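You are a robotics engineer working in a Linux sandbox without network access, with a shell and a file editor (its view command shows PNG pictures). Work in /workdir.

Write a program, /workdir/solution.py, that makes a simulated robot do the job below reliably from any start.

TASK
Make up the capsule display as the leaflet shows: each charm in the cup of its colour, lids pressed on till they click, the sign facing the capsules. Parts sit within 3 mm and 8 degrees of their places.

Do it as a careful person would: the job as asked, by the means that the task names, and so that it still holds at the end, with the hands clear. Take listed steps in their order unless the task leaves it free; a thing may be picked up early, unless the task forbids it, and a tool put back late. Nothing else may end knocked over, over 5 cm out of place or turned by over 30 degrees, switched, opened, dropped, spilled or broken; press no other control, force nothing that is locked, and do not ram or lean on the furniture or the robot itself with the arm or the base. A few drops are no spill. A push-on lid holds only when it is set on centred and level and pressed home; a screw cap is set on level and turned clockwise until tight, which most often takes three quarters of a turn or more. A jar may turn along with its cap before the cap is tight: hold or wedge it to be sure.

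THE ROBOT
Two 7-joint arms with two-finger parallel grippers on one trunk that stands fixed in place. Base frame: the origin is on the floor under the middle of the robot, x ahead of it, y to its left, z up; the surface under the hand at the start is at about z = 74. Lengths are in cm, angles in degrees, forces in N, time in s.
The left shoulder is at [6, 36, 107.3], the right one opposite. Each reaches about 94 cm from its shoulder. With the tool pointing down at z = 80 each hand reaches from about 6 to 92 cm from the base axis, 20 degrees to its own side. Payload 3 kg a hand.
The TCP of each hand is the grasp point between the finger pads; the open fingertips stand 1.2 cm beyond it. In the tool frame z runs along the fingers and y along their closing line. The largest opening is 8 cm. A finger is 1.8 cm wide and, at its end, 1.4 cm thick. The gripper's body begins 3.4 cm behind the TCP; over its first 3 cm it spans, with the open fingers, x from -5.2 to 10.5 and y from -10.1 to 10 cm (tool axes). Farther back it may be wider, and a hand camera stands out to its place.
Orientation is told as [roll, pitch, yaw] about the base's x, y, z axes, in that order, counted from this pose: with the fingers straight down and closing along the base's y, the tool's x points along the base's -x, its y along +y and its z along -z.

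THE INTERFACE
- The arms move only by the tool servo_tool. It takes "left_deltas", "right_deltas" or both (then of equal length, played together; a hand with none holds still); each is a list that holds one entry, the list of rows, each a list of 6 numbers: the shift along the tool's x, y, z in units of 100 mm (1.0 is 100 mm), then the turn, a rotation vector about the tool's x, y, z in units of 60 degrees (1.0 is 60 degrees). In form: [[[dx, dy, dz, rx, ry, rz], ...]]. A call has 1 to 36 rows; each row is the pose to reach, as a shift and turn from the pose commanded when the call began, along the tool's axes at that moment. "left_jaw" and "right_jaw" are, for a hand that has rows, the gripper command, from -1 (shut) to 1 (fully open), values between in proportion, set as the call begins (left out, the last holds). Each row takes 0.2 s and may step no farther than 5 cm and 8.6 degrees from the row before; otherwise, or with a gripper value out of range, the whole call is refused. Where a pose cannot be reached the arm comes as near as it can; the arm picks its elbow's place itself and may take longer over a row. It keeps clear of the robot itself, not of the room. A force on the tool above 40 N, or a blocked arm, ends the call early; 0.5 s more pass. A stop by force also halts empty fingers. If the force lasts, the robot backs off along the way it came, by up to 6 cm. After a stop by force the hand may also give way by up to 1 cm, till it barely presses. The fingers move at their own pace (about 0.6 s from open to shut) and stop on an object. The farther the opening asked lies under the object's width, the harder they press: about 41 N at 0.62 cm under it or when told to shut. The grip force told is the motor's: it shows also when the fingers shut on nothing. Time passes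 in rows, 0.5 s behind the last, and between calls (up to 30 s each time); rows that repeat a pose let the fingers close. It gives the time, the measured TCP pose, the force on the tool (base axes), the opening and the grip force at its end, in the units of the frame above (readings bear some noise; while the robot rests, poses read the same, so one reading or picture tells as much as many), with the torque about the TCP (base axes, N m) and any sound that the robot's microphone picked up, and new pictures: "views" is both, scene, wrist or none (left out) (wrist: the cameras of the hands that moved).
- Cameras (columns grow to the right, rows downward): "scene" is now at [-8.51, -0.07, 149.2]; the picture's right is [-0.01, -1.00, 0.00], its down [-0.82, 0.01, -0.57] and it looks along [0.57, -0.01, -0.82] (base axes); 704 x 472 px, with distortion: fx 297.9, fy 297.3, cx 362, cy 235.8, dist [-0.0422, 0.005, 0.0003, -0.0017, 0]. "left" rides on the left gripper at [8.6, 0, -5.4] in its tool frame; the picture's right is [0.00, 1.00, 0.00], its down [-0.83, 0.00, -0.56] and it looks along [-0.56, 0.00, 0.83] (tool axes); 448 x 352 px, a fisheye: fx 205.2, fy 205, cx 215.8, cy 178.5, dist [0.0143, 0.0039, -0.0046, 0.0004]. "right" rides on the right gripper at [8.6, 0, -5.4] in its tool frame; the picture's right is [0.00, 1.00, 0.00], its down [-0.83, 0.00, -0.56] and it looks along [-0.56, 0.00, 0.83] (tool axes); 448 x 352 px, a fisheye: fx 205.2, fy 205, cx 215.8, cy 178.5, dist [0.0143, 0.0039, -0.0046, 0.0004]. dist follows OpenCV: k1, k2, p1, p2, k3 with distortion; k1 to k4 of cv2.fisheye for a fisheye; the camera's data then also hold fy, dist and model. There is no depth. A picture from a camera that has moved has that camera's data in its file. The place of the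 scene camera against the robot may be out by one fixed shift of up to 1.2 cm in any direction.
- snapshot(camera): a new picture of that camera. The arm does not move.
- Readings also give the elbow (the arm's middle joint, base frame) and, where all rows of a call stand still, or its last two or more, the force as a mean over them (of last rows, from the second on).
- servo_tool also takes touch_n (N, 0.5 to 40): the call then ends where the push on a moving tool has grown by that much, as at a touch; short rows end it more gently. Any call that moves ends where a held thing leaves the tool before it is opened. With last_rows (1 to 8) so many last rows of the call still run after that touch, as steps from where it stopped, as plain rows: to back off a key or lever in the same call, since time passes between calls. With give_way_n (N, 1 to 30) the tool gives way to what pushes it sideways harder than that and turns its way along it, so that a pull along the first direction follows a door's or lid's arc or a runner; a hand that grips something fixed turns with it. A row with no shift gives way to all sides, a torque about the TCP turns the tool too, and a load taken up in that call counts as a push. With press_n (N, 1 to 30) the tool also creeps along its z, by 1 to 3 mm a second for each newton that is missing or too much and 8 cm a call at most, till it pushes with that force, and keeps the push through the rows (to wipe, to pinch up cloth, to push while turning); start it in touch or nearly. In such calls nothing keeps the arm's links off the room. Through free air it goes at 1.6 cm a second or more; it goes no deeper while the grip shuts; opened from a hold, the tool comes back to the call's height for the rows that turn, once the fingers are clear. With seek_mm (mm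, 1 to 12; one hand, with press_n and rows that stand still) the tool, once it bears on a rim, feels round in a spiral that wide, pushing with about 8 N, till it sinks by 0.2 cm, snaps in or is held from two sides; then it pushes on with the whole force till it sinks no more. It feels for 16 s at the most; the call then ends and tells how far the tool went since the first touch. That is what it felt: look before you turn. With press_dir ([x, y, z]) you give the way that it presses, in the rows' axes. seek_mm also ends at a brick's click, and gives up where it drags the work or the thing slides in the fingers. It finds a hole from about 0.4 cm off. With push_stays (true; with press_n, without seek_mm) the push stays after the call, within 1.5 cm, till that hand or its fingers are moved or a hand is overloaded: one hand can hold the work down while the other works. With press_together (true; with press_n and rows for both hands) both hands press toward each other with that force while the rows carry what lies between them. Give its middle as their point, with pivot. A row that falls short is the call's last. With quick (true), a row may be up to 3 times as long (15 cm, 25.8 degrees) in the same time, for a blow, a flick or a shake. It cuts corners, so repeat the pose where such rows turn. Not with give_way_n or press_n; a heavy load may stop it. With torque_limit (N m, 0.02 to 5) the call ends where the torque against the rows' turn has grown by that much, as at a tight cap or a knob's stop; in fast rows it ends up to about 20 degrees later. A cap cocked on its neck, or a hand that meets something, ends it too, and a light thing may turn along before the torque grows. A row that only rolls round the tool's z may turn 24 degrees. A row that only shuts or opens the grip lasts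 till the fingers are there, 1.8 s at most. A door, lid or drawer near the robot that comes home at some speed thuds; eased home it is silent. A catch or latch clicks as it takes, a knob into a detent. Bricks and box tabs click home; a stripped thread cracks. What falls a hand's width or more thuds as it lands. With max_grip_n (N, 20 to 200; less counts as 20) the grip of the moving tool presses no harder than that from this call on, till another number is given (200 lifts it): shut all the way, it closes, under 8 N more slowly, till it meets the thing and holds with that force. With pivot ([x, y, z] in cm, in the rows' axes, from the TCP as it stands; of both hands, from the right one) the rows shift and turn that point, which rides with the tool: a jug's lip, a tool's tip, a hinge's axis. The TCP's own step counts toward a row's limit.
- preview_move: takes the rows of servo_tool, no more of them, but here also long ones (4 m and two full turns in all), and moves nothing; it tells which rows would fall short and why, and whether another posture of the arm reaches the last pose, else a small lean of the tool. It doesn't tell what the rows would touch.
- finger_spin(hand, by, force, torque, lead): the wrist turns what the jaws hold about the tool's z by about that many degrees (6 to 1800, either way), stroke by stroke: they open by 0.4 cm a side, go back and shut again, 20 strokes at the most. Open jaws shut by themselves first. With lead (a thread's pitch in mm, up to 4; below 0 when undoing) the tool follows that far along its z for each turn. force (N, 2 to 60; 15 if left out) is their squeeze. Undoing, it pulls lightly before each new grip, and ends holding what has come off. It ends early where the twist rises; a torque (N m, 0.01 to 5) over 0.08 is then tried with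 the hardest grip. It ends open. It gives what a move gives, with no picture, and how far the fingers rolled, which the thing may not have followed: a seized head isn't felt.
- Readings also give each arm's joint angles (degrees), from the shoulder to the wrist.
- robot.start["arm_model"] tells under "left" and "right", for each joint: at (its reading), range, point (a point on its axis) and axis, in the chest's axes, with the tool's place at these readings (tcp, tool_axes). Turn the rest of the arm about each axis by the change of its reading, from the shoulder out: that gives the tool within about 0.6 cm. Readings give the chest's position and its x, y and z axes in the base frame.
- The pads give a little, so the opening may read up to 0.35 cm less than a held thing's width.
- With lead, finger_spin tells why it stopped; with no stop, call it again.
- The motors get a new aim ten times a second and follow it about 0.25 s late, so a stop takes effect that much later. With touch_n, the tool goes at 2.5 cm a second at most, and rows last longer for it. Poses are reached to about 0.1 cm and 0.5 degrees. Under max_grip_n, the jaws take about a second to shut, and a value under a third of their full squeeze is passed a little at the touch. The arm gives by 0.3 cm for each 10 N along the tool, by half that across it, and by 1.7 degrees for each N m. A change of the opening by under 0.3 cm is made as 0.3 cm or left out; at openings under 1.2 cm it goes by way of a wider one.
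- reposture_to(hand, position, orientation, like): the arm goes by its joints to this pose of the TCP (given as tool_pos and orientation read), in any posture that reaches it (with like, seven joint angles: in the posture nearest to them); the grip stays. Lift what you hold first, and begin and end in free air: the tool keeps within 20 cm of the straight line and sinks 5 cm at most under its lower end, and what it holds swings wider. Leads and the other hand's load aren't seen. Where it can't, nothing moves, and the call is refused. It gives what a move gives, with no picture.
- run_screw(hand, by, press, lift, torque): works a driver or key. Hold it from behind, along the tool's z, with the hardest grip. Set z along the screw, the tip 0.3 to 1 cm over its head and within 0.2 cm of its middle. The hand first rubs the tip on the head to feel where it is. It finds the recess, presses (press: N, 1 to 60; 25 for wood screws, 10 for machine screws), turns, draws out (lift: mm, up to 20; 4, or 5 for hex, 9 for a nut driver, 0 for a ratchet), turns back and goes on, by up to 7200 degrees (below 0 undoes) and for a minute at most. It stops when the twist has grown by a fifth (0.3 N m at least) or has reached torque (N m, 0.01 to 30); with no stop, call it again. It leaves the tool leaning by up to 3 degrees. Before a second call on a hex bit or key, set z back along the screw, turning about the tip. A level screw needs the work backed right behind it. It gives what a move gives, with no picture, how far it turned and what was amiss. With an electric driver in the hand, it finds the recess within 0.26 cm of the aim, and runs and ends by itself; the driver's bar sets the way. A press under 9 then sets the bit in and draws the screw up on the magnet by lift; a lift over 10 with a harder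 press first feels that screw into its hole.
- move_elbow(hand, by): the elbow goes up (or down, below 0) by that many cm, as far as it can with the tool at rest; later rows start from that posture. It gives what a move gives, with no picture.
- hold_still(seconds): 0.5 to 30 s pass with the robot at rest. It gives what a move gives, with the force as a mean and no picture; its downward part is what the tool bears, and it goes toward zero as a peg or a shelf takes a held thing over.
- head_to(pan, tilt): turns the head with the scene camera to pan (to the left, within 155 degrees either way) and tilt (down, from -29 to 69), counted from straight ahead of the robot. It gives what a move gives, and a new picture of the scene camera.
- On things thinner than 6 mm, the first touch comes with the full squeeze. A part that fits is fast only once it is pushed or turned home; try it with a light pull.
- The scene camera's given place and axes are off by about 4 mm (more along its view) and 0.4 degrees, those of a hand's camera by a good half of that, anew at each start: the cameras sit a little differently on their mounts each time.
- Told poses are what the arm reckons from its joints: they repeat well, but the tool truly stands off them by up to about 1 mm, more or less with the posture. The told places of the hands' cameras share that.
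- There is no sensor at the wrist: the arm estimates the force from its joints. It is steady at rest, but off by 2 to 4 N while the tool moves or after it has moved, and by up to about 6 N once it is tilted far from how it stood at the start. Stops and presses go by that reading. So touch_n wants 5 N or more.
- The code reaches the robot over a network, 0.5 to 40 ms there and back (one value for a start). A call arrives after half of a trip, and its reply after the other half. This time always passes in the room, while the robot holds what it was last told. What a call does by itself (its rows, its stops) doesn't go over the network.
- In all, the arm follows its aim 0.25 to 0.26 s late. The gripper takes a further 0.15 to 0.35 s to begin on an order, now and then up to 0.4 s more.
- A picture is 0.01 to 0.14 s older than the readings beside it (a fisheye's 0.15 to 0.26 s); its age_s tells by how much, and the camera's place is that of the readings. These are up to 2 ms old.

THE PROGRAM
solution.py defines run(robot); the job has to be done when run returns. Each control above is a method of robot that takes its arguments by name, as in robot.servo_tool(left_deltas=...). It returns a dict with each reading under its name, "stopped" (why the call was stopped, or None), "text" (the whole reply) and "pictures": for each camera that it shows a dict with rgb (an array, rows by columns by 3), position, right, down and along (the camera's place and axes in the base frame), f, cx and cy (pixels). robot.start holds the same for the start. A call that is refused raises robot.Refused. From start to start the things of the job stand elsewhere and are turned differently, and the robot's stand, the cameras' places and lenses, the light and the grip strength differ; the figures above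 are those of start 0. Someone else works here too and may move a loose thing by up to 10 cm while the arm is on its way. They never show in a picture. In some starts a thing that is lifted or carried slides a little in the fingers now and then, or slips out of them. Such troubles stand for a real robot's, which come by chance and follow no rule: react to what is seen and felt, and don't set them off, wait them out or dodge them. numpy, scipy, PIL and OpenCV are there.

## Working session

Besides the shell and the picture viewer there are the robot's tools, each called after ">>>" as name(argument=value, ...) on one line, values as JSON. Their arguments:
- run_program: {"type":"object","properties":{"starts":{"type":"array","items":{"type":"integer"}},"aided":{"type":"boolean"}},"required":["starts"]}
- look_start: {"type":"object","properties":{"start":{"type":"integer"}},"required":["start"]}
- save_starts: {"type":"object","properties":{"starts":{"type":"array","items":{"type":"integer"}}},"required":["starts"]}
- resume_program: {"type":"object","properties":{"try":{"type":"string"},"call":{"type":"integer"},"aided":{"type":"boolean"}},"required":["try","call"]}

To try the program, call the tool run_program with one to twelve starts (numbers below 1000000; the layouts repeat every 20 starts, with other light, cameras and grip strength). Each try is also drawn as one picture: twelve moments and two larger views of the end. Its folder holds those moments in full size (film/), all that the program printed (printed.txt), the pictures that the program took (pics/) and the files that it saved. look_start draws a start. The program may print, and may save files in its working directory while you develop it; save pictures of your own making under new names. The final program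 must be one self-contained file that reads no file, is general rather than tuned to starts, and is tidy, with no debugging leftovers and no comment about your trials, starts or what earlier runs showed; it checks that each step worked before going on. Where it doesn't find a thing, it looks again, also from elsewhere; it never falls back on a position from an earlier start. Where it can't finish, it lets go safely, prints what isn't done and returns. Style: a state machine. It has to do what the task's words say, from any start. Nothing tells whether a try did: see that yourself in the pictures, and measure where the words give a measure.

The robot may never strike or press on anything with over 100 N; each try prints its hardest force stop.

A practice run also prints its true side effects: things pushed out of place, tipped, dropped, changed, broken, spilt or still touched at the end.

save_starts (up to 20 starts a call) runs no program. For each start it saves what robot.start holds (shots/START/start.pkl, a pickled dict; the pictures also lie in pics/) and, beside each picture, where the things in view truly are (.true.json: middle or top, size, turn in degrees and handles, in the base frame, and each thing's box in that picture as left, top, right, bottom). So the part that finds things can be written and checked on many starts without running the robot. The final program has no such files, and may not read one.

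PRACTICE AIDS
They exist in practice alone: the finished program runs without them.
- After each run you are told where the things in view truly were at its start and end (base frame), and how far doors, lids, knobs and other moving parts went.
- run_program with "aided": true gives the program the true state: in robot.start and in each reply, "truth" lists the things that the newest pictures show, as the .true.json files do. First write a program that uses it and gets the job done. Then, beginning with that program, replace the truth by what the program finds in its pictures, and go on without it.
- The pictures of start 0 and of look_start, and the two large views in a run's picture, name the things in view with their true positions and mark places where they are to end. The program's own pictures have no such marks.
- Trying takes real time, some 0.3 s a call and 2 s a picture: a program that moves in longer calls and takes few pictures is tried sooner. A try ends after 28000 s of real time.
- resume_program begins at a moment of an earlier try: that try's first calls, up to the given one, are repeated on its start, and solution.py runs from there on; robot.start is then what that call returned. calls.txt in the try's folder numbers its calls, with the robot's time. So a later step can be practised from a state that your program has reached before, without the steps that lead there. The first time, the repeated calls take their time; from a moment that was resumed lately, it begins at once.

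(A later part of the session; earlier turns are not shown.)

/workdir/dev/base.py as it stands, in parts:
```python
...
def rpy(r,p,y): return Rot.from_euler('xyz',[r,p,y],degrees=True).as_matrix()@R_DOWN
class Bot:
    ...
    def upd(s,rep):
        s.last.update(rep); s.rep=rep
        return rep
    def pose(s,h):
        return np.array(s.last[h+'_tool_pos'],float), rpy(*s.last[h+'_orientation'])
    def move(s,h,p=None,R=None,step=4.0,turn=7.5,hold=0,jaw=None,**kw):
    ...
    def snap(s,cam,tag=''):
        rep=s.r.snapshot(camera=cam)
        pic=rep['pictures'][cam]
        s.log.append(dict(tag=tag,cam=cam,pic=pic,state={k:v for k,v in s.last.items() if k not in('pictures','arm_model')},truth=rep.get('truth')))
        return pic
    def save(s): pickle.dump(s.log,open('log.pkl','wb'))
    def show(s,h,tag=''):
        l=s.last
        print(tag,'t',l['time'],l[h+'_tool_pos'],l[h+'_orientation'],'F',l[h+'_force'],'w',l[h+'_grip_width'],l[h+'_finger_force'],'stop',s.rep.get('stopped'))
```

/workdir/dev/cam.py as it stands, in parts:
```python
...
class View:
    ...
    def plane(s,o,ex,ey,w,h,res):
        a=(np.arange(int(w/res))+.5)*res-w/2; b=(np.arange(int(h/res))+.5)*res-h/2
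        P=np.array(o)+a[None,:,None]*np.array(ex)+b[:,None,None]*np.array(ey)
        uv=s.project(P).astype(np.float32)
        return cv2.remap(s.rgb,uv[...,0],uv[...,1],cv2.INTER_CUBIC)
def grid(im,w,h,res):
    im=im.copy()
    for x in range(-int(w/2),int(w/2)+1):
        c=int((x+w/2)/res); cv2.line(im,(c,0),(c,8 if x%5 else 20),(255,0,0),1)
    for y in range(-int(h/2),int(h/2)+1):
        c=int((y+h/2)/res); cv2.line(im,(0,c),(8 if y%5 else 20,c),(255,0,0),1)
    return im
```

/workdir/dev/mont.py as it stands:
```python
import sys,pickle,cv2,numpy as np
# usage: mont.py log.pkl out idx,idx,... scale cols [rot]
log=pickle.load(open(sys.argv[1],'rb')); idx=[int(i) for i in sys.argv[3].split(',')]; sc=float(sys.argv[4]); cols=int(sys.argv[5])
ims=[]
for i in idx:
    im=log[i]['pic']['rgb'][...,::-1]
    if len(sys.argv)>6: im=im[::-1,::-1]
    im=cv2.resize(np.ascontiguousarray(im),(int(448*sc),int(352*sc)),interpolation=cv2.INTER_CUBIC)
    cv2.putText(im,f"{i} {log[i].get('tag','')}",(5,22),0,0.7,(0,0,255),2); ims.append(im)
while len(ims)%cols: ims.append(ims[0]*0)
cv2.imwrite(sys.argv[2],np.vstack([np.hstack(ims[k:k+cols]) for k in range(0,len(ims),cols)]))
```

View /workdir/v/a.png

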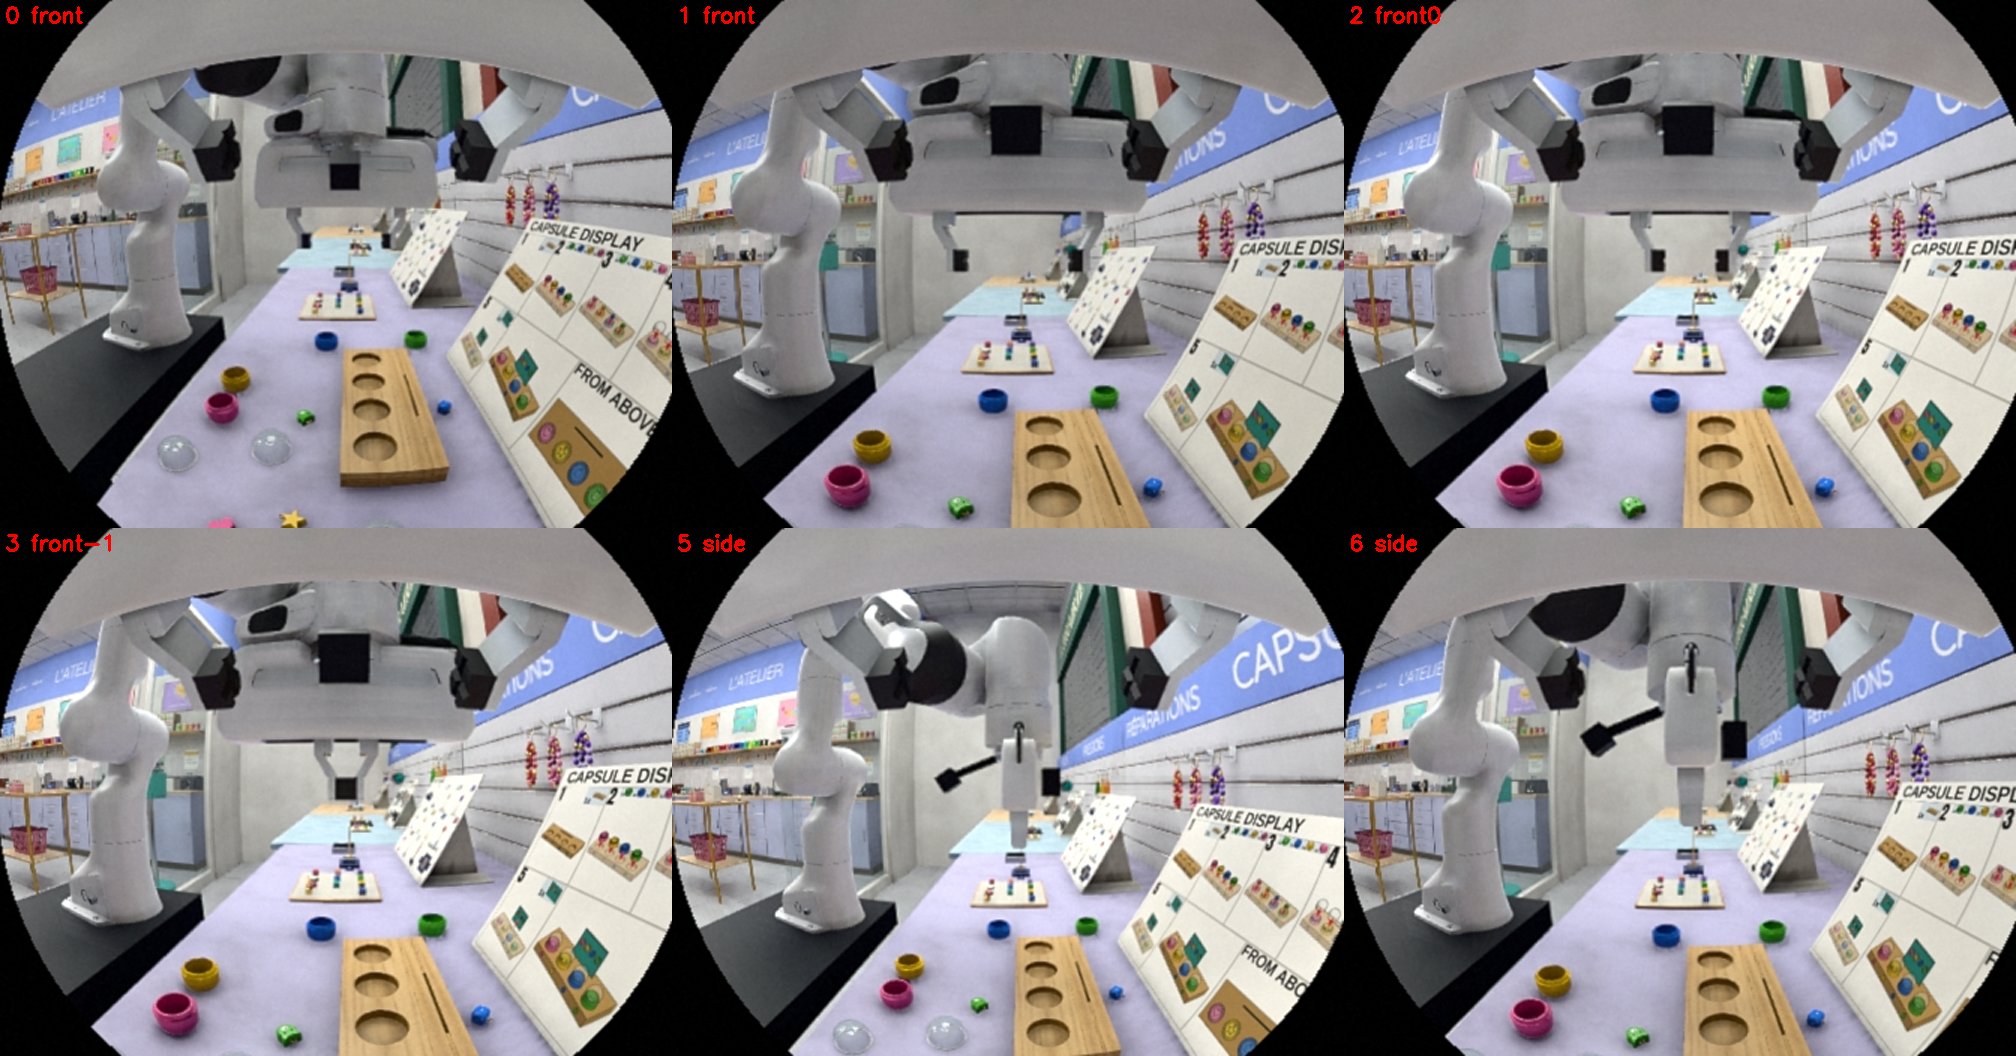

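View /workdir/v/b.png

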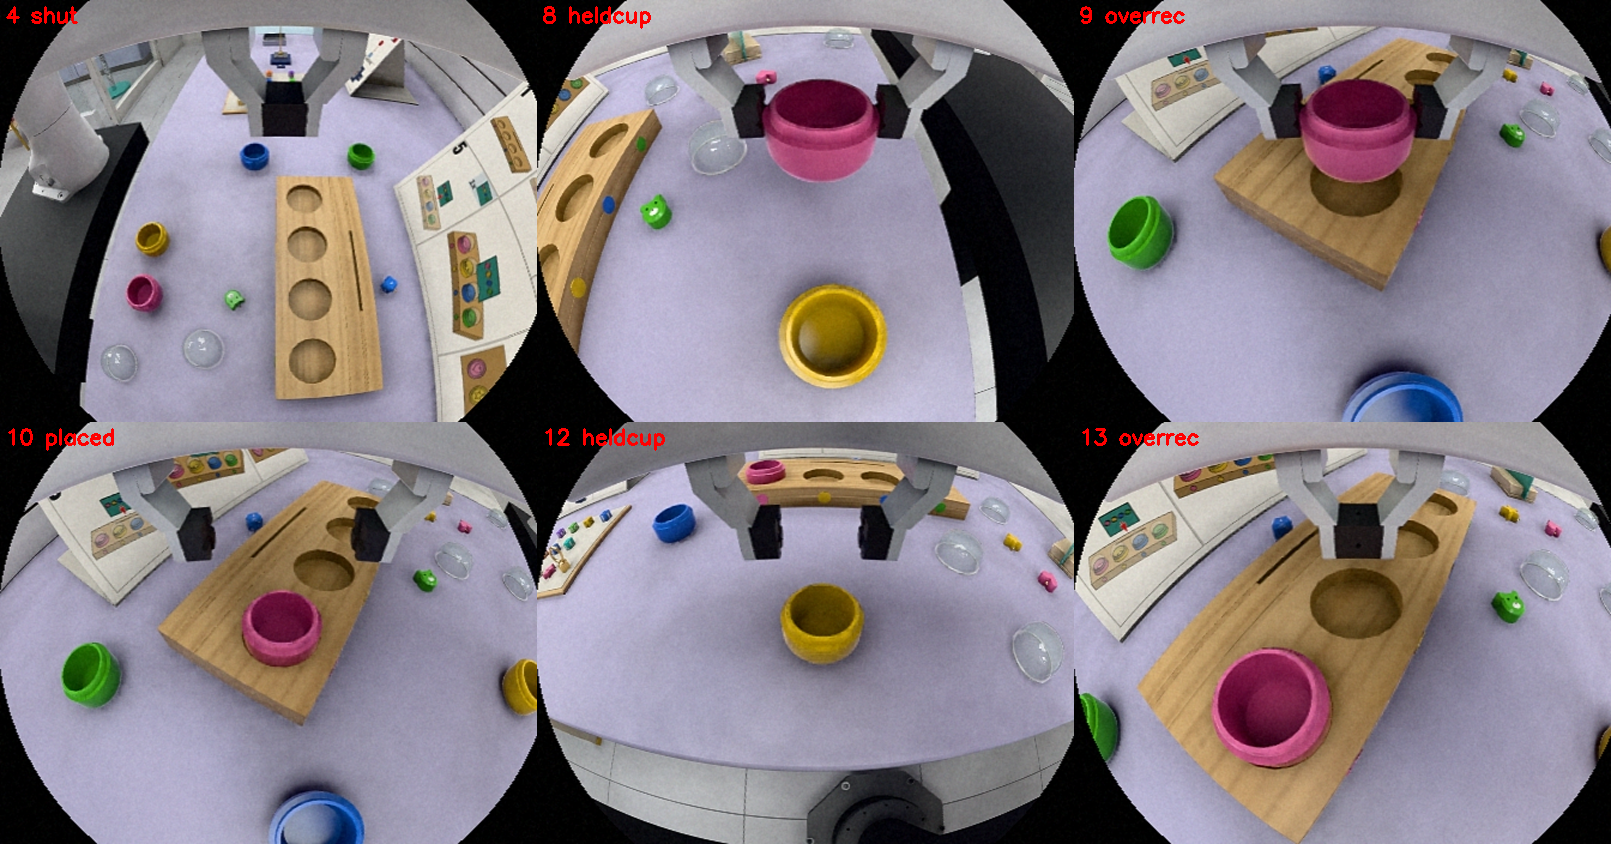

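```bash
cd /workdir; python3 -c "
import sys; sys.path.insert(0,'dev')
from cam import *; import pickle
log=pickle.load(open('runs/004_start0/log.pkl','rb'))
def pl(i,w,h,res,dz):
    p=np.array(log[i]['state']['left_tool_pos'])
    return grid(View(log[i]['pic']).plane(p+[0,0,dz],[1,0,0],[0,0,-1],w,h,res),w,h,res)
a=np.hstack([pl(1,24,20,.04,7),pl(6,24,20,.04,7),])
b=np.hstack([pl(3,12,8,.02,2),pl(6,12,8,.02,2)])
cv2.imwrite('v/a.png',np.vstack([a,b])[...,::-1])
"
```

```text
(no output)
```

View /workdir/v/a.png

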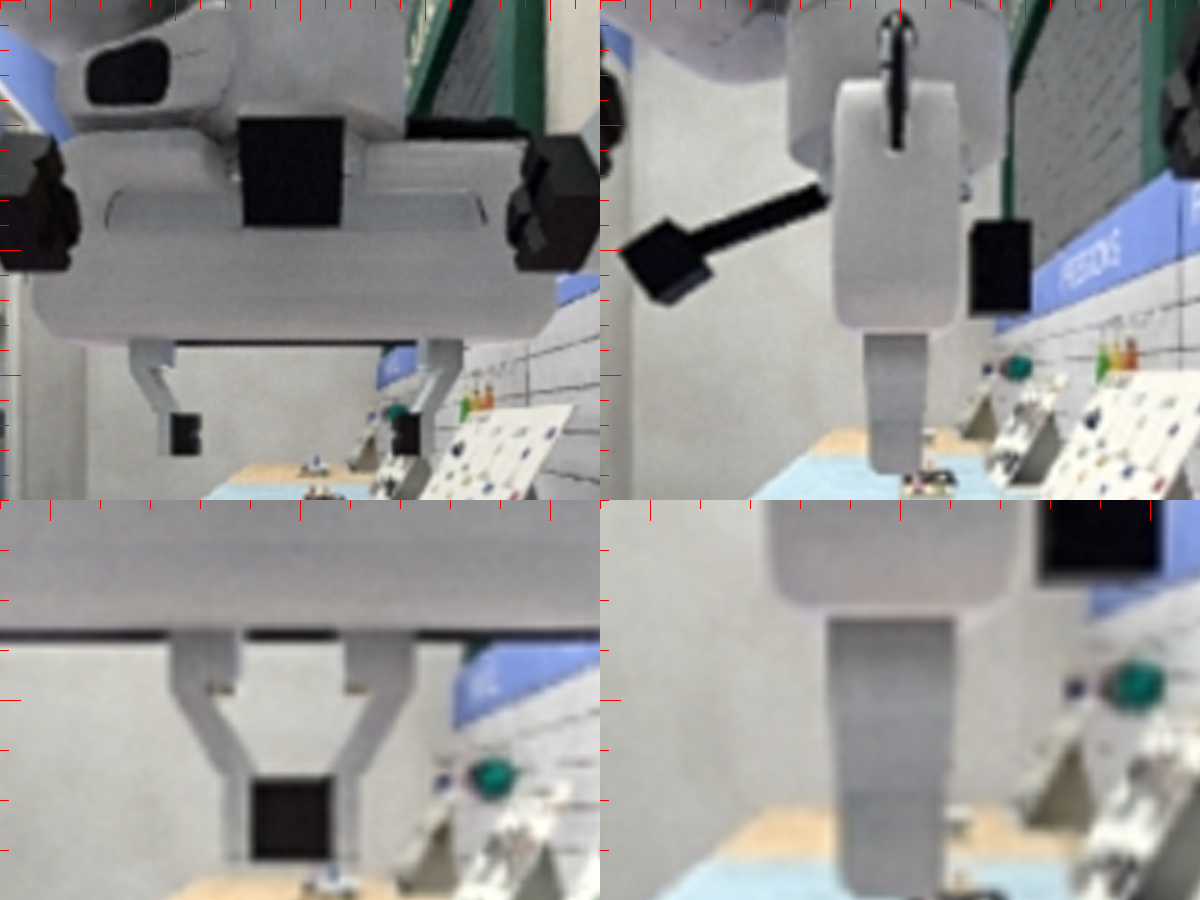

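```bash
cd /workdir; cat > dev/e3.py <<'E'
def run(robot):
    b=Bot(robot)
    L,Rr='left','right'
    def T(name):
        return [ (t['centre'],t['yaw'],t['tilt']) for t in b.last['truth'] if name in t['name']]
    def snd(): 
        for l in b.rep['text'].split('\n'):
            if not l.startswith(('left_','right_','chest','head','time','left j','right j','stop')): print('    >>',l[:300])
    def near(name,x,y):
        c=min(T(name),key=lambda t:math.hypot(t[0][0]-x,t[0][1]-y)); return c
    def pick(h,name,x,y,z,yaw,w,tag):
        for k in range(3):
            b.move(h,[x,y,86],rpy(0,0,yaw),jaw=w/4-1)
            b.move(h,[x,y,80],hold=2); b.snap(h,'over'+tag)
            c=near(name,x,y); x,y=c[0][:2]
            b.move(h,[x,y,z],rpy(0,0,yaw),step=1.5,hold=1)
            b.move(h,jaw=-1,hold=7,max_grip_n=20 if name!='lid' else 30); b.show(h,'grip'+tag); snd()
            b.move(h,[x,y,83],step=2,hold=1); b.snap(h,'held'+tag)
            if not b.last['stopped']: print('   held',near(name,x,y)); return
            print('slip')
    b.move(Rr,[48,-30,104],rpy(0,0,0))
    cups=[((31.1,11.8),25.4,90),((30.6,19.3),18.6,0),((43.9,34.6),11.8,0),((61.6,35.0),5.0,0)]
    for (x,y),ty,yaw in cups:
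        pick(L,'cup',x,y,76.7,-yaw,6.4,'cup')
        b.move(L,[51.2,ty,81],rpy(0,0,-60),hold=2)
        b.move(L,[51.2,ty,77.4],rpy(0,0,-60),step=0.5,touch_n=6); b.show(L,'down')
        b.move(L,jaw=0.5,hold=4)
        b.move(L,[51.2,ty,84],step=2,hold=1); b.snap(L,'placed'); print(T('cup'),T('block'))
    b.move(L,[50,40,100],rpy(0,0,0))
    # charm: name, x,y, yaw, hand yaw - charm yaw, ty, grip z
    for name,x,y,cy,off,ty,z in (('heart',37.2,-6.4,31,0,25.4,75.9),('star',43.1,-4.2,62,72,18.6,75.9),('dice',61.5,13.3,-133,90,11.8,76.3),('bear',42.5,12.1,-138,180,5.0,75.9)):
        pick(Rr,name,x,y,z,cy+off,4.5,name)
        b.move(Rr,[51.2,ty,82],rpy(0,0,-90+off),hold=2); b.snap(Rr,'overcup')
        b.move(Rr,[51.2,ty,79.4],rpy(0,0,-90+off),step=1,hold=2); b.show(Rr,'rel'); b.snap(Rr,'atcup'); print(T(name))
        b.move(Rr,jaw=-0.1,hold=5); snd()
        b.move(Rr,[51.2+8*math.cos(math.radians(off-90)),ty+8*math.sin(math.radians(off-90)),84],step=2,hold=1); b.snap(Rr,'placed'); print(name,T(name))
    for (x,y),ty in (((28.5,2.4),25.4),((39.3,6),18.6),((51.1,-6.4),11.8),((27.7,-20.2),5.0)):
        pick(Rr,'lid',x,y,75.4,90 if y<-5 and x>50 else 45,6.4,'lid')
        b.move(Rr,[51.2,ty,84],rpy(0,0,60),hold=2)
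        b.move(Rr,[51.2,ty,81],rpy(0,0,60),hold=2); b.snap(Rr,'overcup')
        b.move(Rr,[51.2,ty,78.4],rpy(0,0,60),step=0.4,touch_n=6); b.show(Rr,'touch'); snd();b.snap(Rr,'touch'); print(near('lid',51.2,ty))
        for f in (12,20,30):
            b.move(Rr,hold=6,press_n=f); b.show(Rr,'press%d'%f); snd()
        b.move(Rr,jaw=0.5,hold=4); snd()
        b.move(Rr,[51.2,ty,86],step=2,hold=1); b.snap(Rr,'placed'); print(near('lid',51.2,ty))
    b.move(Rr,[42.9,-17.1,90],rpy(0,0,115),jaw=-0.4,hold=2); b.snap(Rr,'oversign')
    b.move(Rr,[42.9,-17.1,82.4],rpy(0,0,115),step=2,hold=1)
    b.move(Rr,jaw=-1,hold=7,max_grip_n=30); b.show(Rr,'grip')
    b.move(Rr,[42.9,-17.1,90],step=2,hold=1); b.show(Rr,'lift'); b.snap(Rr,'heldsign'); print(T('sign'))
    b.move(Rr,[56.8,15.2,90],rpy(0,0,90),hold=1)
    b.move(Rr,[56.8,15.2,85.5],rpy(0,0,90),hold=2); b.snap(Rr,'overslot'); print(T('sign'))
    b.move(Rr,[56.8,15.2,82],rpy(0,0,90),step=0.4,touch_n=7); b.show(Rr,'touch'); snd(); b.snap(Rr,'touch');print(T('sign'))
    b.move(Rr,hold=6,press_n=12); b.show(Rr,'press'); snd()
    b.move(Rr,jaw=-0.4,hold=4)
    b.move(Rr,[56.8,15.2,92],step=2,hold=1); b.snap(Rr,'placed');print(T('sign'))
    b.move(Rr,[48,-30,104],rpy(0,0,0)); b.snap('scene')
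    b.save()
E
cat dev/base.py dev/e3.py > solution.py
```

```text
(no output)
```

>>> run_program(starts=[0], aided=true)

```text
start 0: the program ran to its end; ended at 277 s after 195 calls; force stops 1, the hardest at 40 N; side effects: none; picture: runs/005_start0/film.png
truly, at the start (base frame, cm): capsule display block middle [53.0, 15.2, 75.2], turned -90.0 degrees; capsule cup middle [31.1, 11.8, 75.3], turned 173.0 degrees; heart charm middle [37.2, -6.4, 74.6], turned 31.0 degrees; capsule cup middle [30.6, 19.3, 75.3], turned 88.0 degrees; star charm middle [43.1, -4.2, 74.6], turned 62.0 degrees; capsule cup middle [43.9, 34.6, 75.3], turned -32.0 degrees; dice charm middle [61.5, 13.3, 74.8], turned -133.0 degrees; capsule cup middle [61.6, 35.0, 75.3], turned 69.0 degrees; bear charm middle [42.5, 12.1, 74.6], turned -138.0 degrees; capsule sign middle [42.9, -17.1, 78.8], turned -65.0 degrees; capsule lid middle [28.5, 2.4, 75.3], turned 81.0 degrees; capsule lid middle [39.3, 6.0, 75.3], turned -5.0 degrees; capsule lid middle [51.1, -6.4, 75.3], turned 112.0 degrees; capsule lid middle [27.7, -20.2, 75.3], turned -53.0 degrees; leaflet middle [76.1, 8.3, 87.3], turned -90.0 degrees; bead cluster keyring middle [89.9, -35.0, 104.3], turned -96.0 degrees
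truly, at the end (base frame, cm): capsule display block middle [54.7, 16.7, 75.2], turned -89.0 degrees; capsule cup middle [26.2, 17.3, 75.3], turned -59.0 degrees; heart charm middle [37.2, -6.4, 74.6], turned 31.0 degrees; capsule cup middle [52.8, 20.0, 76.7], turned 35.0 degrees; star charm middle [43.1, -4.2, 74.6], turned 62.0 degrees; capsule cup middle [52.9, 13.3, 76.7], turned -86.0 degrees; dice charm middle [61.5, 13.3, 74.8], turned -133.0 degrees; capsule cup middle [53.1, 6.4, 76.7], turned 16.0 degrees; bear charm middle [50.8, 3.8, 77.5], turned -88.0 degrees; capsule sign middle [54.9, 14.7, 78.6], turned -91.0 degrees; capsule lid middle [51.2, 25.6, 77.8], turned 97.0 degrees; capsule lid middle [50.6, 17.8, 78.7], turned -1.0 degrees; capsule lid middle [50.4, 11.4, 78.6], turned 85.0 degrees; capsule lid middle [44.3, 4.6, 75.3], turned 135.0 degrees; cracked bead middle [51.1, 51.6, 75.6], turned -95.0 degrees; screw-on key ring middle [39.9, 51.5, 77.0], turned -90.0 degrees
, 79.37] [-0.4, -0.4, 60.1] F [-2.3, -2.0, 11.4] w 4.32 23.4 stop None
press20 t 197.3 [51.26, 18.73, 79.28] [-0.3, -0.5, 60.0] F [-7.5, -4.7, 20.6] w 4.32 23.3 stop None
press30 t 199.2 [51.3, 18.75, 79.23] [-0.6, -0.8, 59.8] F [-9.6, -8.9, 30.5] w 4.3 22.5 stop None
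([51.5, 18.1, 78.7], 8.0, 27)
griplid t 211.2 [51.07, -6.44, 75.43] [0.1, 0.0, 90.0] F [-1.5, -1.1, 1.1] w 4.36 22.8 stop None
   held ([51.1, -6.3, 82.9], 112.0, 0)
touch t 217.6 [51.23, 11.88, 79.42] [0.0, 0.0, 59.8] F [0.1, 0.0, -0.8] w 4.34 23.0 stop stopped in row 6 (right hand): the force on the tool changed by as much as was asked; the commanded pose now lies on the row's line, as far along as the tool got
([51.2, 11.9, 79.4], 81.0, 3)
press12 t 219.5 [51.28, 11.84, 79.27] [-0.5, -0.5, 59.7] F [-1.4, -2.0, 12.4] w 4.34 23.0 stop None
press20 t 221.4 [51.3, 11.89, 79.23] [-0.7, -0.7, 59.7] F [-4.5, -5.0, 20.5] w 4.34 22.6 stop None
press30 t 223.3 [51.34, 11.93, 79.18] [-0.9, -1.0, 59.7] F [-9.3, -10.1, 30.7] w 4.34 22.4 stop None
([51.4, 11.5, 78.7], 81.0, 26)
griplid t 238.0 [27.68, -20.23, 75.42] [0.0, -0.1, 44.8] F [-0.8, -0.4, 0.5] w 4.36 22.7 stop None
   held ([27.7, -20.2, 82.8], -53.0, 0)
touch t 244.9 [51.23, 5.04, 79.76] [-0.2, -0.1, 60.3] F [-0.3, -1.0, 0.6] w 4.36 23.0 stop stopped in row 6 (right hand): the force on the tool changed by as much as was asked; the commanded pose now lies on the row's line, as far along as the tool got
([51.2, 5.1, 79.7], -38.0, 6)
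press12 t 246.8 [51.28, 5.11, 79.66] [0.0, -0.3, 59.9] F [-2.5, -0.5, 12.9] w 4.36 22.6 stop None
press20 t 248.8 [51.28, 5.2, 79.47] [0.0, -0.4, 60.1] F [-4.4, -0.4, 18.3] w 4.36 22.7 stop None
press30 t 250.7 [51.28, 5.24, 79.25] [-0.4, -0.5, 60.2] F [-8.7, -2.9, 29.2] w 4.3 24.7 stop None
([51.5, 11.5, 78.7], 81.0, 26)
grip t 261.3 [42.96, -17.19, 82.37] [0.1, 0.1, 114.9] F [-0.6, 0.4, 0.1] w 0.25 25.1 stop None
lift t 262.8 [42.89, -17.1, 89.98] [0.1, 0.1, 114.9] F [-1.1, 0.4, -0.8] w 0.25 25.4 stop None
[([42.8, -16.9, 86.5], -65.0, 0), ([43.0, -17.1, 75.1], -65.0, 0)]
[([56.8, 15.4, 82.0], -90.0, 0)]
touch t 268.3 [56.82, 15.25, 84.27] [-0.3, 0.0, 90.1] F [-0.6, -0.5, 0.8] w 0.25 24.9 stop stopped in row 6 (right hand): the force on the tool changed by as much as was asked; the commanded pose now lies on the row's line, as far along as the tool got
[([56.8, 15.4, 80.7], -90.0, 0)]
press t 270.2 [56.89, 15.26, 84.24] [-0.3, 0.0, 90.0] F [-1.2, -0.2, 12.2] w 0.27 25.1 stop None
[([54.6, 14.7, 78.7], -92.0, 59)]
```

```bash
cd /workdir; head -75 runs/005_start0/printed.txt | cut -c1-210; python3 -c "
import pickle
log=pickle.load(open('runs/005_start0/log.pkl','rb'))
print([(i,l['tag']) for i,l in enumerate(log)])"
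```

```text
gripcup t 10.6 [31.07, 11.84, 76.74] [0.3, 0.0, -90.1] F [0.5, 0.9, -1.0] w 4.59 19.0 stop None
   held ([31.1, 11.7, 81.6], 173.0, 0)
down t 20.5 [50.2, 24.74, 77.74] [-0.2, -0.2, -61.7] F [-1.2, 0.5, 2.1] w 0.0 7.2 stop stopped in row 33 (left hand): the force on the tool changed by as much as was asked; the commanded pose now lies on the ro
[([26.2, 17.3, 75.3], -59.0, 180), ([30.6, 19.4, 75.3], 87.0, 0), ([43.9, 34.6, 75.3], -32.0, 0), ([61.6, 35.0, 75.3], 69.0, 0)] [([53.2, 15.2, 75.2], -91.0, 0)]
gripcup t 32.9 [30.56, 19.35, 76.67] [0.0, 0.0, 0.0] F [-0.7, -1.2, 0.0] w 4.63 19.1 stop None
   held ([30.6, 19.5, 81.7], 87.0, 0)
down t 39.5 [51.29, 18.59, 78.04] [-0.1, 0.0, -60.0] F [0.0, -0.5, 0.4] w 4.63 20.3 stop stopped in row 8 (left hand): the force on the tool changed by as much as was asked; the commanded pose now lies on the r
[([26.2, 17.3, 75.3], -59.0, 180), ([51.3, 18.6, 76.7], 27.0, 0), ([43.9, 34.6, 75.3], -32.0, 0), ([61.6, 35.0, 75.3], 69.0, 0)] [([53.1, 15.2, 75.2], -91.0, 0)]
gripcup t 50.6 [43.89, 34.59, 76.71] [0.0, 0.2, 0.1] F [-1.5, 0.2, -1.5] w 4.63 20.1 stop None
   held ([44.0, 34.6, 81.6], -32.0, 0)
down t 57.0 [51.24, 11.81, 78.1] [0.0, 0.2, -60.0] F [-0.9, -0.9, 0.5] w 4.63 20.0 stop stopped in row 8 (left hand): the force on the tool changed by as much as was asked; the commanded pose now lies on the ro
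[([26.2, 17.3, 75.3], -59.0, 180), ([51.3, 18.6, 76.7], 27.0, 0), ([51.2, 11.8, 76.7], -92.0, 0), ([61.6, 35.0, 75.3], 69.0, 0)] [([53.1, 15.2, 75.2], -91.0, 0)]
gripcup t 68.0 [61.61, 34.91, 76.72] [-0.4, 0.1, -0.1] F [-1.1, 3.3, -0.1] w 4.55 18.8 stop None
   held ([61.7, 35.0, 81.6], 70.0, 0)
down t 74.2 [51.29, 5.0, 78.12] [0.1, 0.0, -59.9] F [-0.2, -0.6, 0.7] w 4.55 18.8 stop stopped in row 8 (left hand): the force on the tool changed by as much as was asked; the commanded pose now lies on the row
[([26.2, 17.3, 75.3], -59.0, 180), ([51.3, 18.6, 76.7], 27.0, 0), ([51.2, 11.8, 76.7], -92.0, 0), ([51.3, 5.0, 76.7], 10.0, 0)] [([53.1, 15.2, 75.2], -91.0, 0)]
gripheart t 89.9 [37.59, -5.96, 79.27] [-3.1, -0.9, 31.2] F [-2.0, 0.1, 3.8] w 0.0 23.9 stop None
   held ([37.2, -6.4, 74.6], 31.0, 0)
rel t 96.5 [51.19, 25.39, 79.36] [0.1, 0.0, -89.9] F [-1.4, -1.3, 1.3] w 0.0 23.8 stop None
[([37.2, -6.4, 74.6], 31.0, 0)]
heart [([37.2, -6.4, 74.6], 31.0, 0)]
gripstar t 108.7 [43.02, -4.09, 79.28] [0.1, 0.1, -128.0] F [-1.0, 0.2, 0.9] w 0.0 23.8 stop None
   held ([43.1, -4.2, 74.6], 62.0, 0)
rel t 115.4 [51.21, 18.59, 79.41] [0.0, 0.1, -18.1] F [-0.4, -0.2, 0.1] w 0.0 23.7 stop None
[([43.1, -4.2, 74.6], 62.0, 0)]
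star [([43.1, -4.2, 74.6], 62.0, 0)]
gripdice t 127.7 [61.5, 13.21, 77.72] [-0.2, 0.3, -42.8] F [-10.7, -11.6, 28.3] w 0.0 32.2 stop None
   held ([61.5, 13.3, 74.8], -133.0, 0)
rel t 132.6 [51.19, 11.76, 79.42] [0.1, 0.1, 0.0] F [-1.2, -0.1, 0.5] w 0.0 31.8 stop None
[([61.5, 13.3, 74.8], -133.0, 0)]
dice [([61.5, 13.3, 74.8], -133.0, 0)]
gripbear t 144.5 [42.55, 12.1, 75.94] [0.1, -0.1, 41.9] F [-0.9, -1.7, 2.3] w 1.98 17.0 stop None
   held ([42.4, 12.2, 81.7], -138.0, 1)
rel t 149.8 [51.3, 4.98, 79.93] [-0.2, -0.2, 90.1] F [-2.2, 0.0, 13.1] w 2.0 18.1 stop None
[([51.3, 5.0, 78.7], -89.0, 1)]
bear [([51.1, 3.3, 77.5], -85.0, 88)]
griplid t 162.2 [28.49, 2.47, 75.34] [0.0, -0.3, 45.1] F [-0.5, 0.3, 0.8] w 4.37 22.3 stop None
   held ([28.5, 2.3, 83.0], 81.0, 0)
touch t 170.2 [51.14, 25.43, 78.4] [-0.1, -0.1, 60.4] F [-1.6, 0.1, 0.9] w 4.37 22.3 stop None
([51.1, 25.4, 78.4], 96.0, 0)
press12 t 172.1 [51.17, 25.48, 77.8] [0.0, -0.2, 60.4] F [-3.5, -3.4, 11.7] w 4.37 22.8 stop None
press20 t 174.0 [51.21, 25.53, 77.76] [-0.2, -0.5, 60.3] F [-5.1, -4.6, 19.4] w 4.37 22.5 stop None
press30 t 175.9 [51.27, 25.62, 77.75] [-0.1, -0.5, 60.3] F [-6.5, -8.3, 29.6] w 4.37 22.8 stop None
([51.2, 25.5, 77.8], 97.0, 0)
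griplid t 187.2 [39.3, 5.98, 75.42] [0.0, 0.0, 44.6] F [-0.8, -0.7, 0.9] w 4.32 23.1 stop None
   held ([39.3, 6.0, 82.9], -5.0, 0)
touch t 193.5 [51.18, 18.66, 79.48] [-0.1, 0.0, 60.2] F [-0.7, -0.4, 1.4] w 4.32 23.1 stop stopped in row 6 (right hand): the force on the tool changed by as much as was asked; the commanded pose now lies on th
([51.2, 18.7, 79.4], 11.0, 0)
press12 t 195.4 [51.23, 18.72, 79.37] [-0.4, -0.4, 60.1] F [-2.3, -2.0, 11.4] w 4.32 23.4 stop None
press20 t 197.3 [51.26, 18.73, 79.28] [-0.3, -0.5, 60.0] F [-7.5, -4.7, 20.6] w 4.32 23.3 stop None
press30 t 199.2 [51.3, 18.75, 79.23] [-0.6, -0.8, 59.8] F [-9.6, -8.9, 30.5] w 4.3 22.5 stop None
([51.5, 18.1, 78.7], 8.0, 27)
griplid t 211.2 [51.07, -6.44, 75.43] [0.1, 0.0, 90.0] F [-1.5, -1.1, 1.1] w 4.36 22.8 stop None
   held ([51.1, -6.3, 82.9], 112.0, 0)
touch t 217.6 [51.23, 11.88, 79.42] [0.0, 0.0, 59.8] F [0.1, 0.0, -0.8] w 4.34 23.0 stop stopped in row 6 (right hand): the force on the tool changed by as much as was asked; the commanded pose now lies on the 
([51.2, 11.9, 79.4], 81.0, 3)
press12 t 219.5 [51.28, 11.84, 79.27] [-0.5, -0.5, 59.7] F [-1.4, -2.0, 12.4] w 4.34 23.0 stop None
press20 t 221.4 [51.3, 11.89, 79.23] [-0.7, -0.7, 59.7] F [-4.5, -5.0, 20.5] w 4.34 22.6 stop None
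press30 t 223.3 [51.34, 11.93, 79.18] [-0.9, -1.0, 59.7] F [-9.3, -10.1, 30.7] w 4.34 22.4 stop None
([51.4, 11.5, 78.7], 81.0, 26)
griplid t 238.0 [27.68, -20.23, 75.42] [0.0, -0.1, 44.8] F [-0.8, -0.4, 0.5] w 4.36 22.7 stop None
   held ([27.7, -20.2, 82.8], -53.0, 0)
touch t 244.9 [51.23, 5.04, 79.76] [-0.2, -0.1, 60.3] F [-0.3, -1.0, 0.6] w 4.36 23.0 stop stopped in row 6 (right hand): the force on the tool changed by as much as was asked; the commanded pose now lies on th
([51.2, 5.1, 79.7], -38.0, 6)
press12 t 246.8 [51.28, 5.11, 79.66] [0.0, -0.3, 59.9] F [-2.5, -0.5, 12.9] w 4.36 22.6 stop None
press20 t 248.8 [51.28, 5.2, 79.47] [0.0, -0.4, 60.1] F [-4.4, -0.4, 18.3] w 4.36 22.7 stop None
press30 t 250.7 [51.28, 5.24, 79.25] [-0.4, -0.5, 60.2] F [-8.7, -2.9, 29.2] w 4.3 24.7 stop None
([51.5, 11.5, 78.7], 81.0, 26)
grip t 261.3 [42.96, -17.19, 82.37] [0.1, 0.1, 114.9] F [-0.6, 0.4, 0.1] w 0.25 25.1 stop None
lift t 262.8 [42.89, -17.1, 89.98] [0.1, 0.1, 114.9] F [-1.1, 0.4, -0.8] w 0.25 25.4 stop None
[([42.8, -16.9, 86.5], -65.0, 0), ([43.0, -17.1, 75.1], -65.0, 0)]
[([56.8, 15.4, 82.0], -90.0, 0)]
touch t 268.3 [56.82, 15.25, 84.27] [-0.3, 0.0, 90.1] F [-0.6, -0.5, 0.8] w 0.25 24.9 stop stopped in row 6 (right hand): the force on the tool changed by as much as was asked; the commanded pose now lies on th
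[([56.8, 15.4, 80.7], -90.0, 0)]
press t 270.2 [56.89, 15.26, 84.24] [-0.3, 0.0, 90.0] F [-1.2, -0.2, 12.2] w 0.27 25.1 stop None
[(0, 'overcup'), (1, 'heldcup'), (2, 'placed'), (3, 'overcup'), (4, 'heldcup'), (5, 'placed'), (6, 'overcup'), (7, 'heldcup'), (8, 'placed'), (9, 'overcup'), (10, 'heldcup'), (11, 'placed'), (12, 'overheart'), (13, 'heldheart'), (14, 'overcup'), (15, 'atcup'), (16, 'placed'), (17, 'overstar'), (18, 'heldstar'), (19, 'overcup'), (20, 'atcup'), (21, 'placed'), (22, 'overdice'), (23, 'helddice'), (24, 'overcup'), (25, 'atcup'), (26, 'placed'), (27, 'overbear'), (28, 'heldbear'), (29, 'overcup'), (30, 'atcup'), (31, 'placed'), (32, 'overlid'), (33, 'heldlid'), (34, 'overcup'), (35, 'touch'), (36, 'placed'), (37, 'overlid'), (38, 'heldlid'), (39, 'overcup'), (40, 'touch'), (41, 'placed'), (42, 'overlid'), (43, 'heldlid'), (44, 'overcup'), (45, 'touch'), (46, 'placed'), (47, 'overlid'), (48, 'heldlid'), (49, 'overcup'), (50, 'touch'), (51, 'placed'), (52, 'oversign'), (53, 'heldsign'), (54, 'overslot'), (55, 'touch'), (56, 'placed'), (57, '')]
```

```bash
cd /workdir; python3 -c "
import pickle
log=pickle.load(open('runs/005_start0/log.pkl','rb'))
p=None
for i,l in enumerate(log):
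    b=[(t['centre'],t['yaw']) for t in l['truth'] if 'block' in t['name']]
    if b!=p: print(i,l['tag'],b)
    p=b
"; python3 dev/mont.py runs/005_start0/log.pkl v/a.png 1,12,22,28,33,39,40,53,54 1.3 3 r
```

```text
0 overcup [([53.0, 15.2, 75.2], -90.0)]
2 placed [([53.2, 15.2, 75.2], -91.0)]
5 placed [([53.1, 15.2, 75.2], -91.0)]
23 helddice [([54.6, 16.6, 75.2], -89.0)]
41 placed [([54.6, 16.7, 75.2], -89.0)]
46 placed [([54.7, 16.7, 75.2], -89.0)]
```

View /workdir/v/a.png

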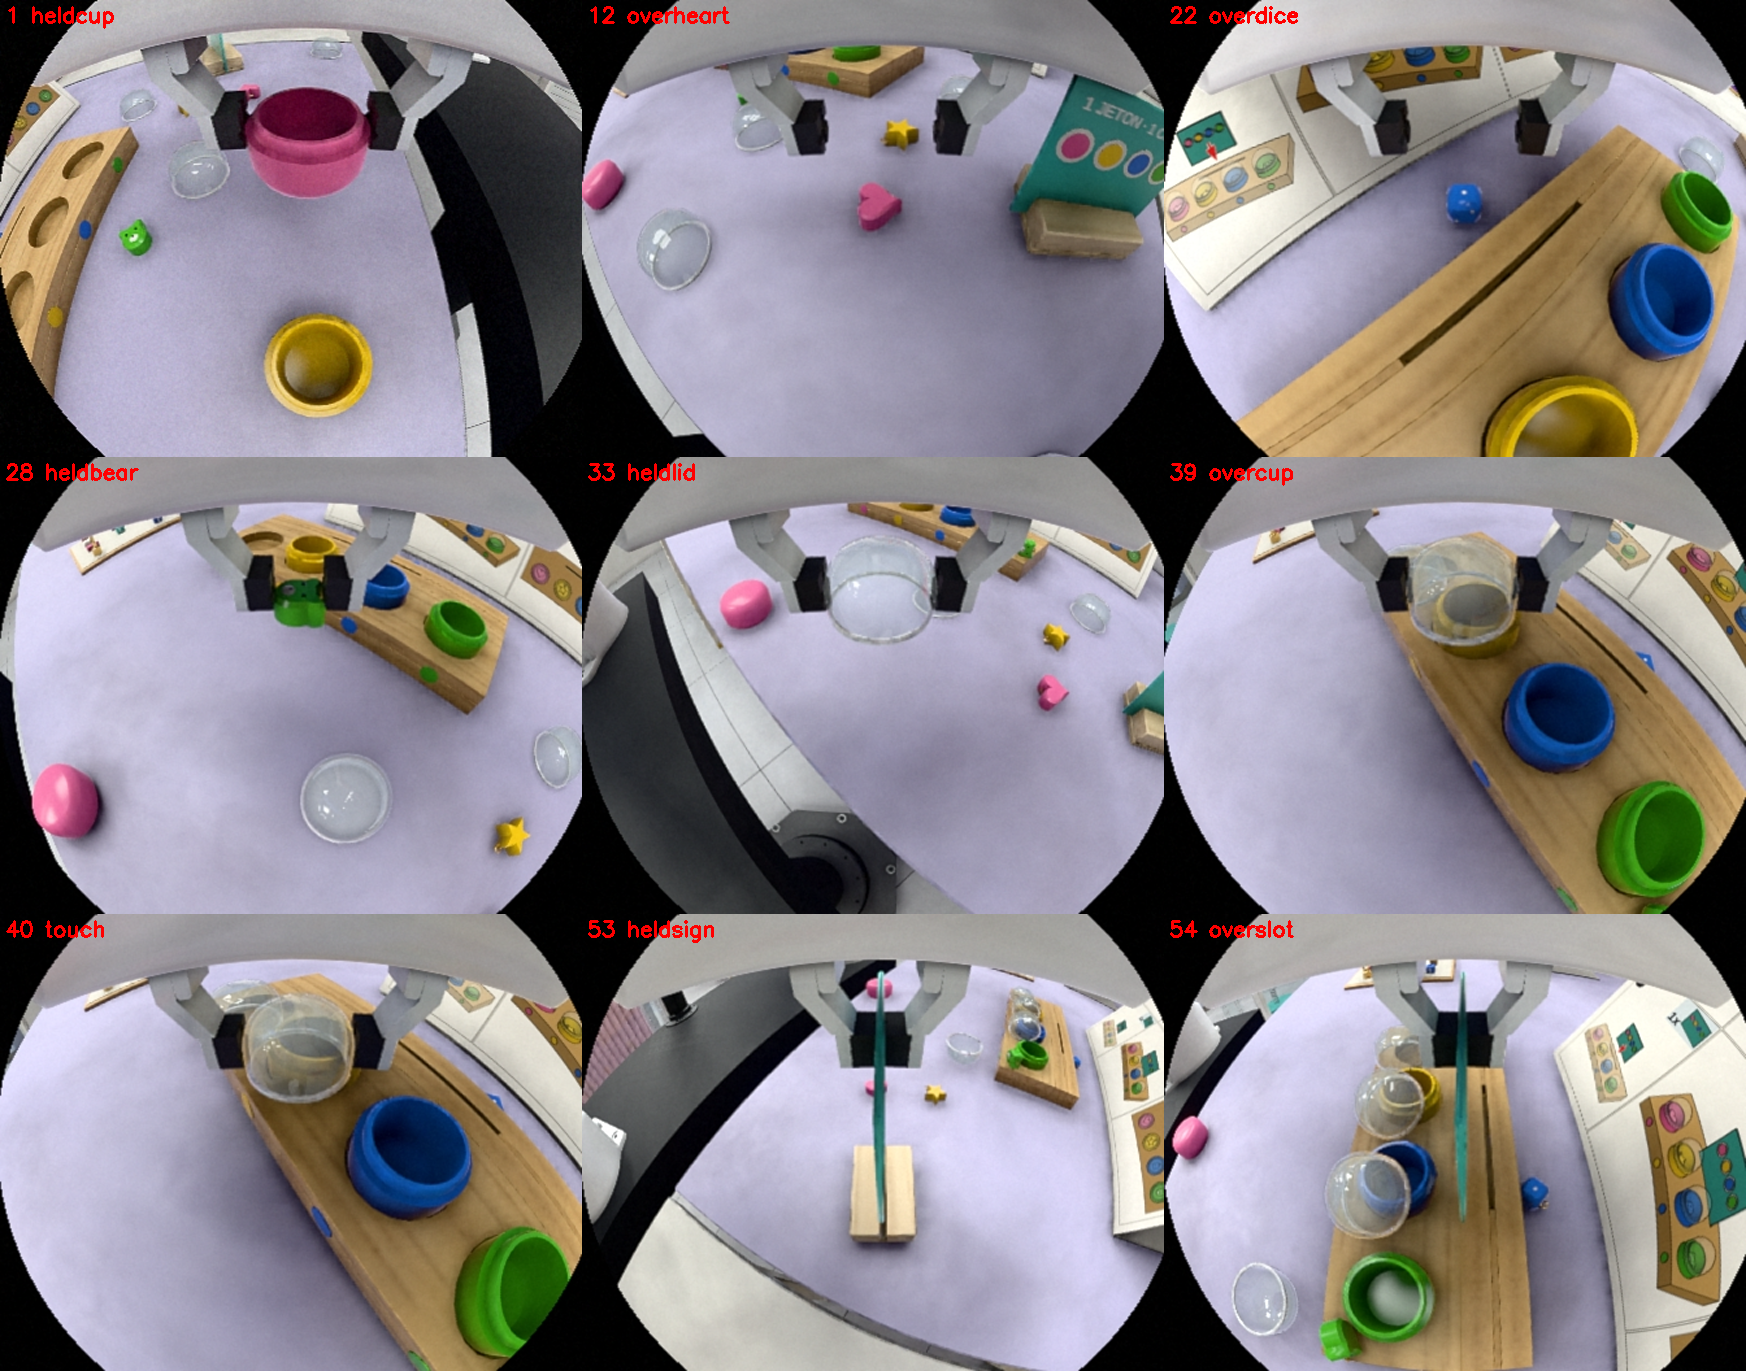

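```bash
cd /workdir; cat > dev/e4.py <<'E'
def run(robot):
    b=Bot(robot)
    L,Rr='left','right'
    b.move(L,[35,55,105]); b.show(L); print(b.last['left_joint angles'],b.last['left_elbow'])
    b.move(Rr,[35,-55,105]); b.show(Rr); b.snap('scene')
    def raw(h,d,n=1,hold=0,**k):
        rows=[[v*(i+1)/n for v in d] for i in range(n)]; rows+=[rows[-1]]*hold
        b.upd(robot.servo_tool(**{h+'_deltas':[rows]},**k))
    b.move(Rr,[45,-5,90],rpy(0,0,0)); b.show(Rr,'arrive')
    for i in range(3): raw(Rr,[0]*6,2); b.show(Rr,'hold')
    for d in (0.002,0.002,0.002,0.005,0.005,-0.005,-0.005,-0.002,-0.002,-0.002): raw(Rr,[0,d,0,0,0,0]); b.show(Rr,'y%+.2f'%(d*10))
    for d in (0.002,0.002,0.005,-0.005,-0.002,-0.002): raw(Rr,[d,0,0,0,0,0]); b.show(Rr,'x%+.2f'%(-d*10))
    for d in (0.2,0.2,0.2,-0.2,-0.2,-0.2): raw(Rr,[0,0,0,0,0,d/60]); b.show(Rr,'yaw%+.2f'%(-d))
    for i in range(2):
        raw(Rr,[0,0,.3,0,0,0],4); b.show(Rr,'down3')
        raw(Rr,[0,0,-.3,0,0,0],4); b.show(Rr,'up3')
    for x,y in ((70,10),(74,10),(78,10),(50,30),(50,34),(35,42),(82,-20),(86,-20),(25,0),(22,-30)):
        p0,R0=b.pose(Rr); d=R0.T@(np.array([x,y,75.4])-p0)
        r=robot.preview_move(right_deltas=[[[*(d/10),0,0,0]]]); print(x,y,round(math.hypot(x-6,y+36),1),r['text'][:260].replace('\n',' | '))
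    print(r)
    for yaw in (60,120,180,215,120,0,-60,-85):
        b.move(Rr,[45,-5,92],rpy(0,0,yaw)); print(yaw,b.last['right_orientation'],b.last['right_joint angles'],b.last['right_elbow'])
    b.save()
E
cat dev/base.py dev/e4.py > solution.py
```

```text
(no output)
```

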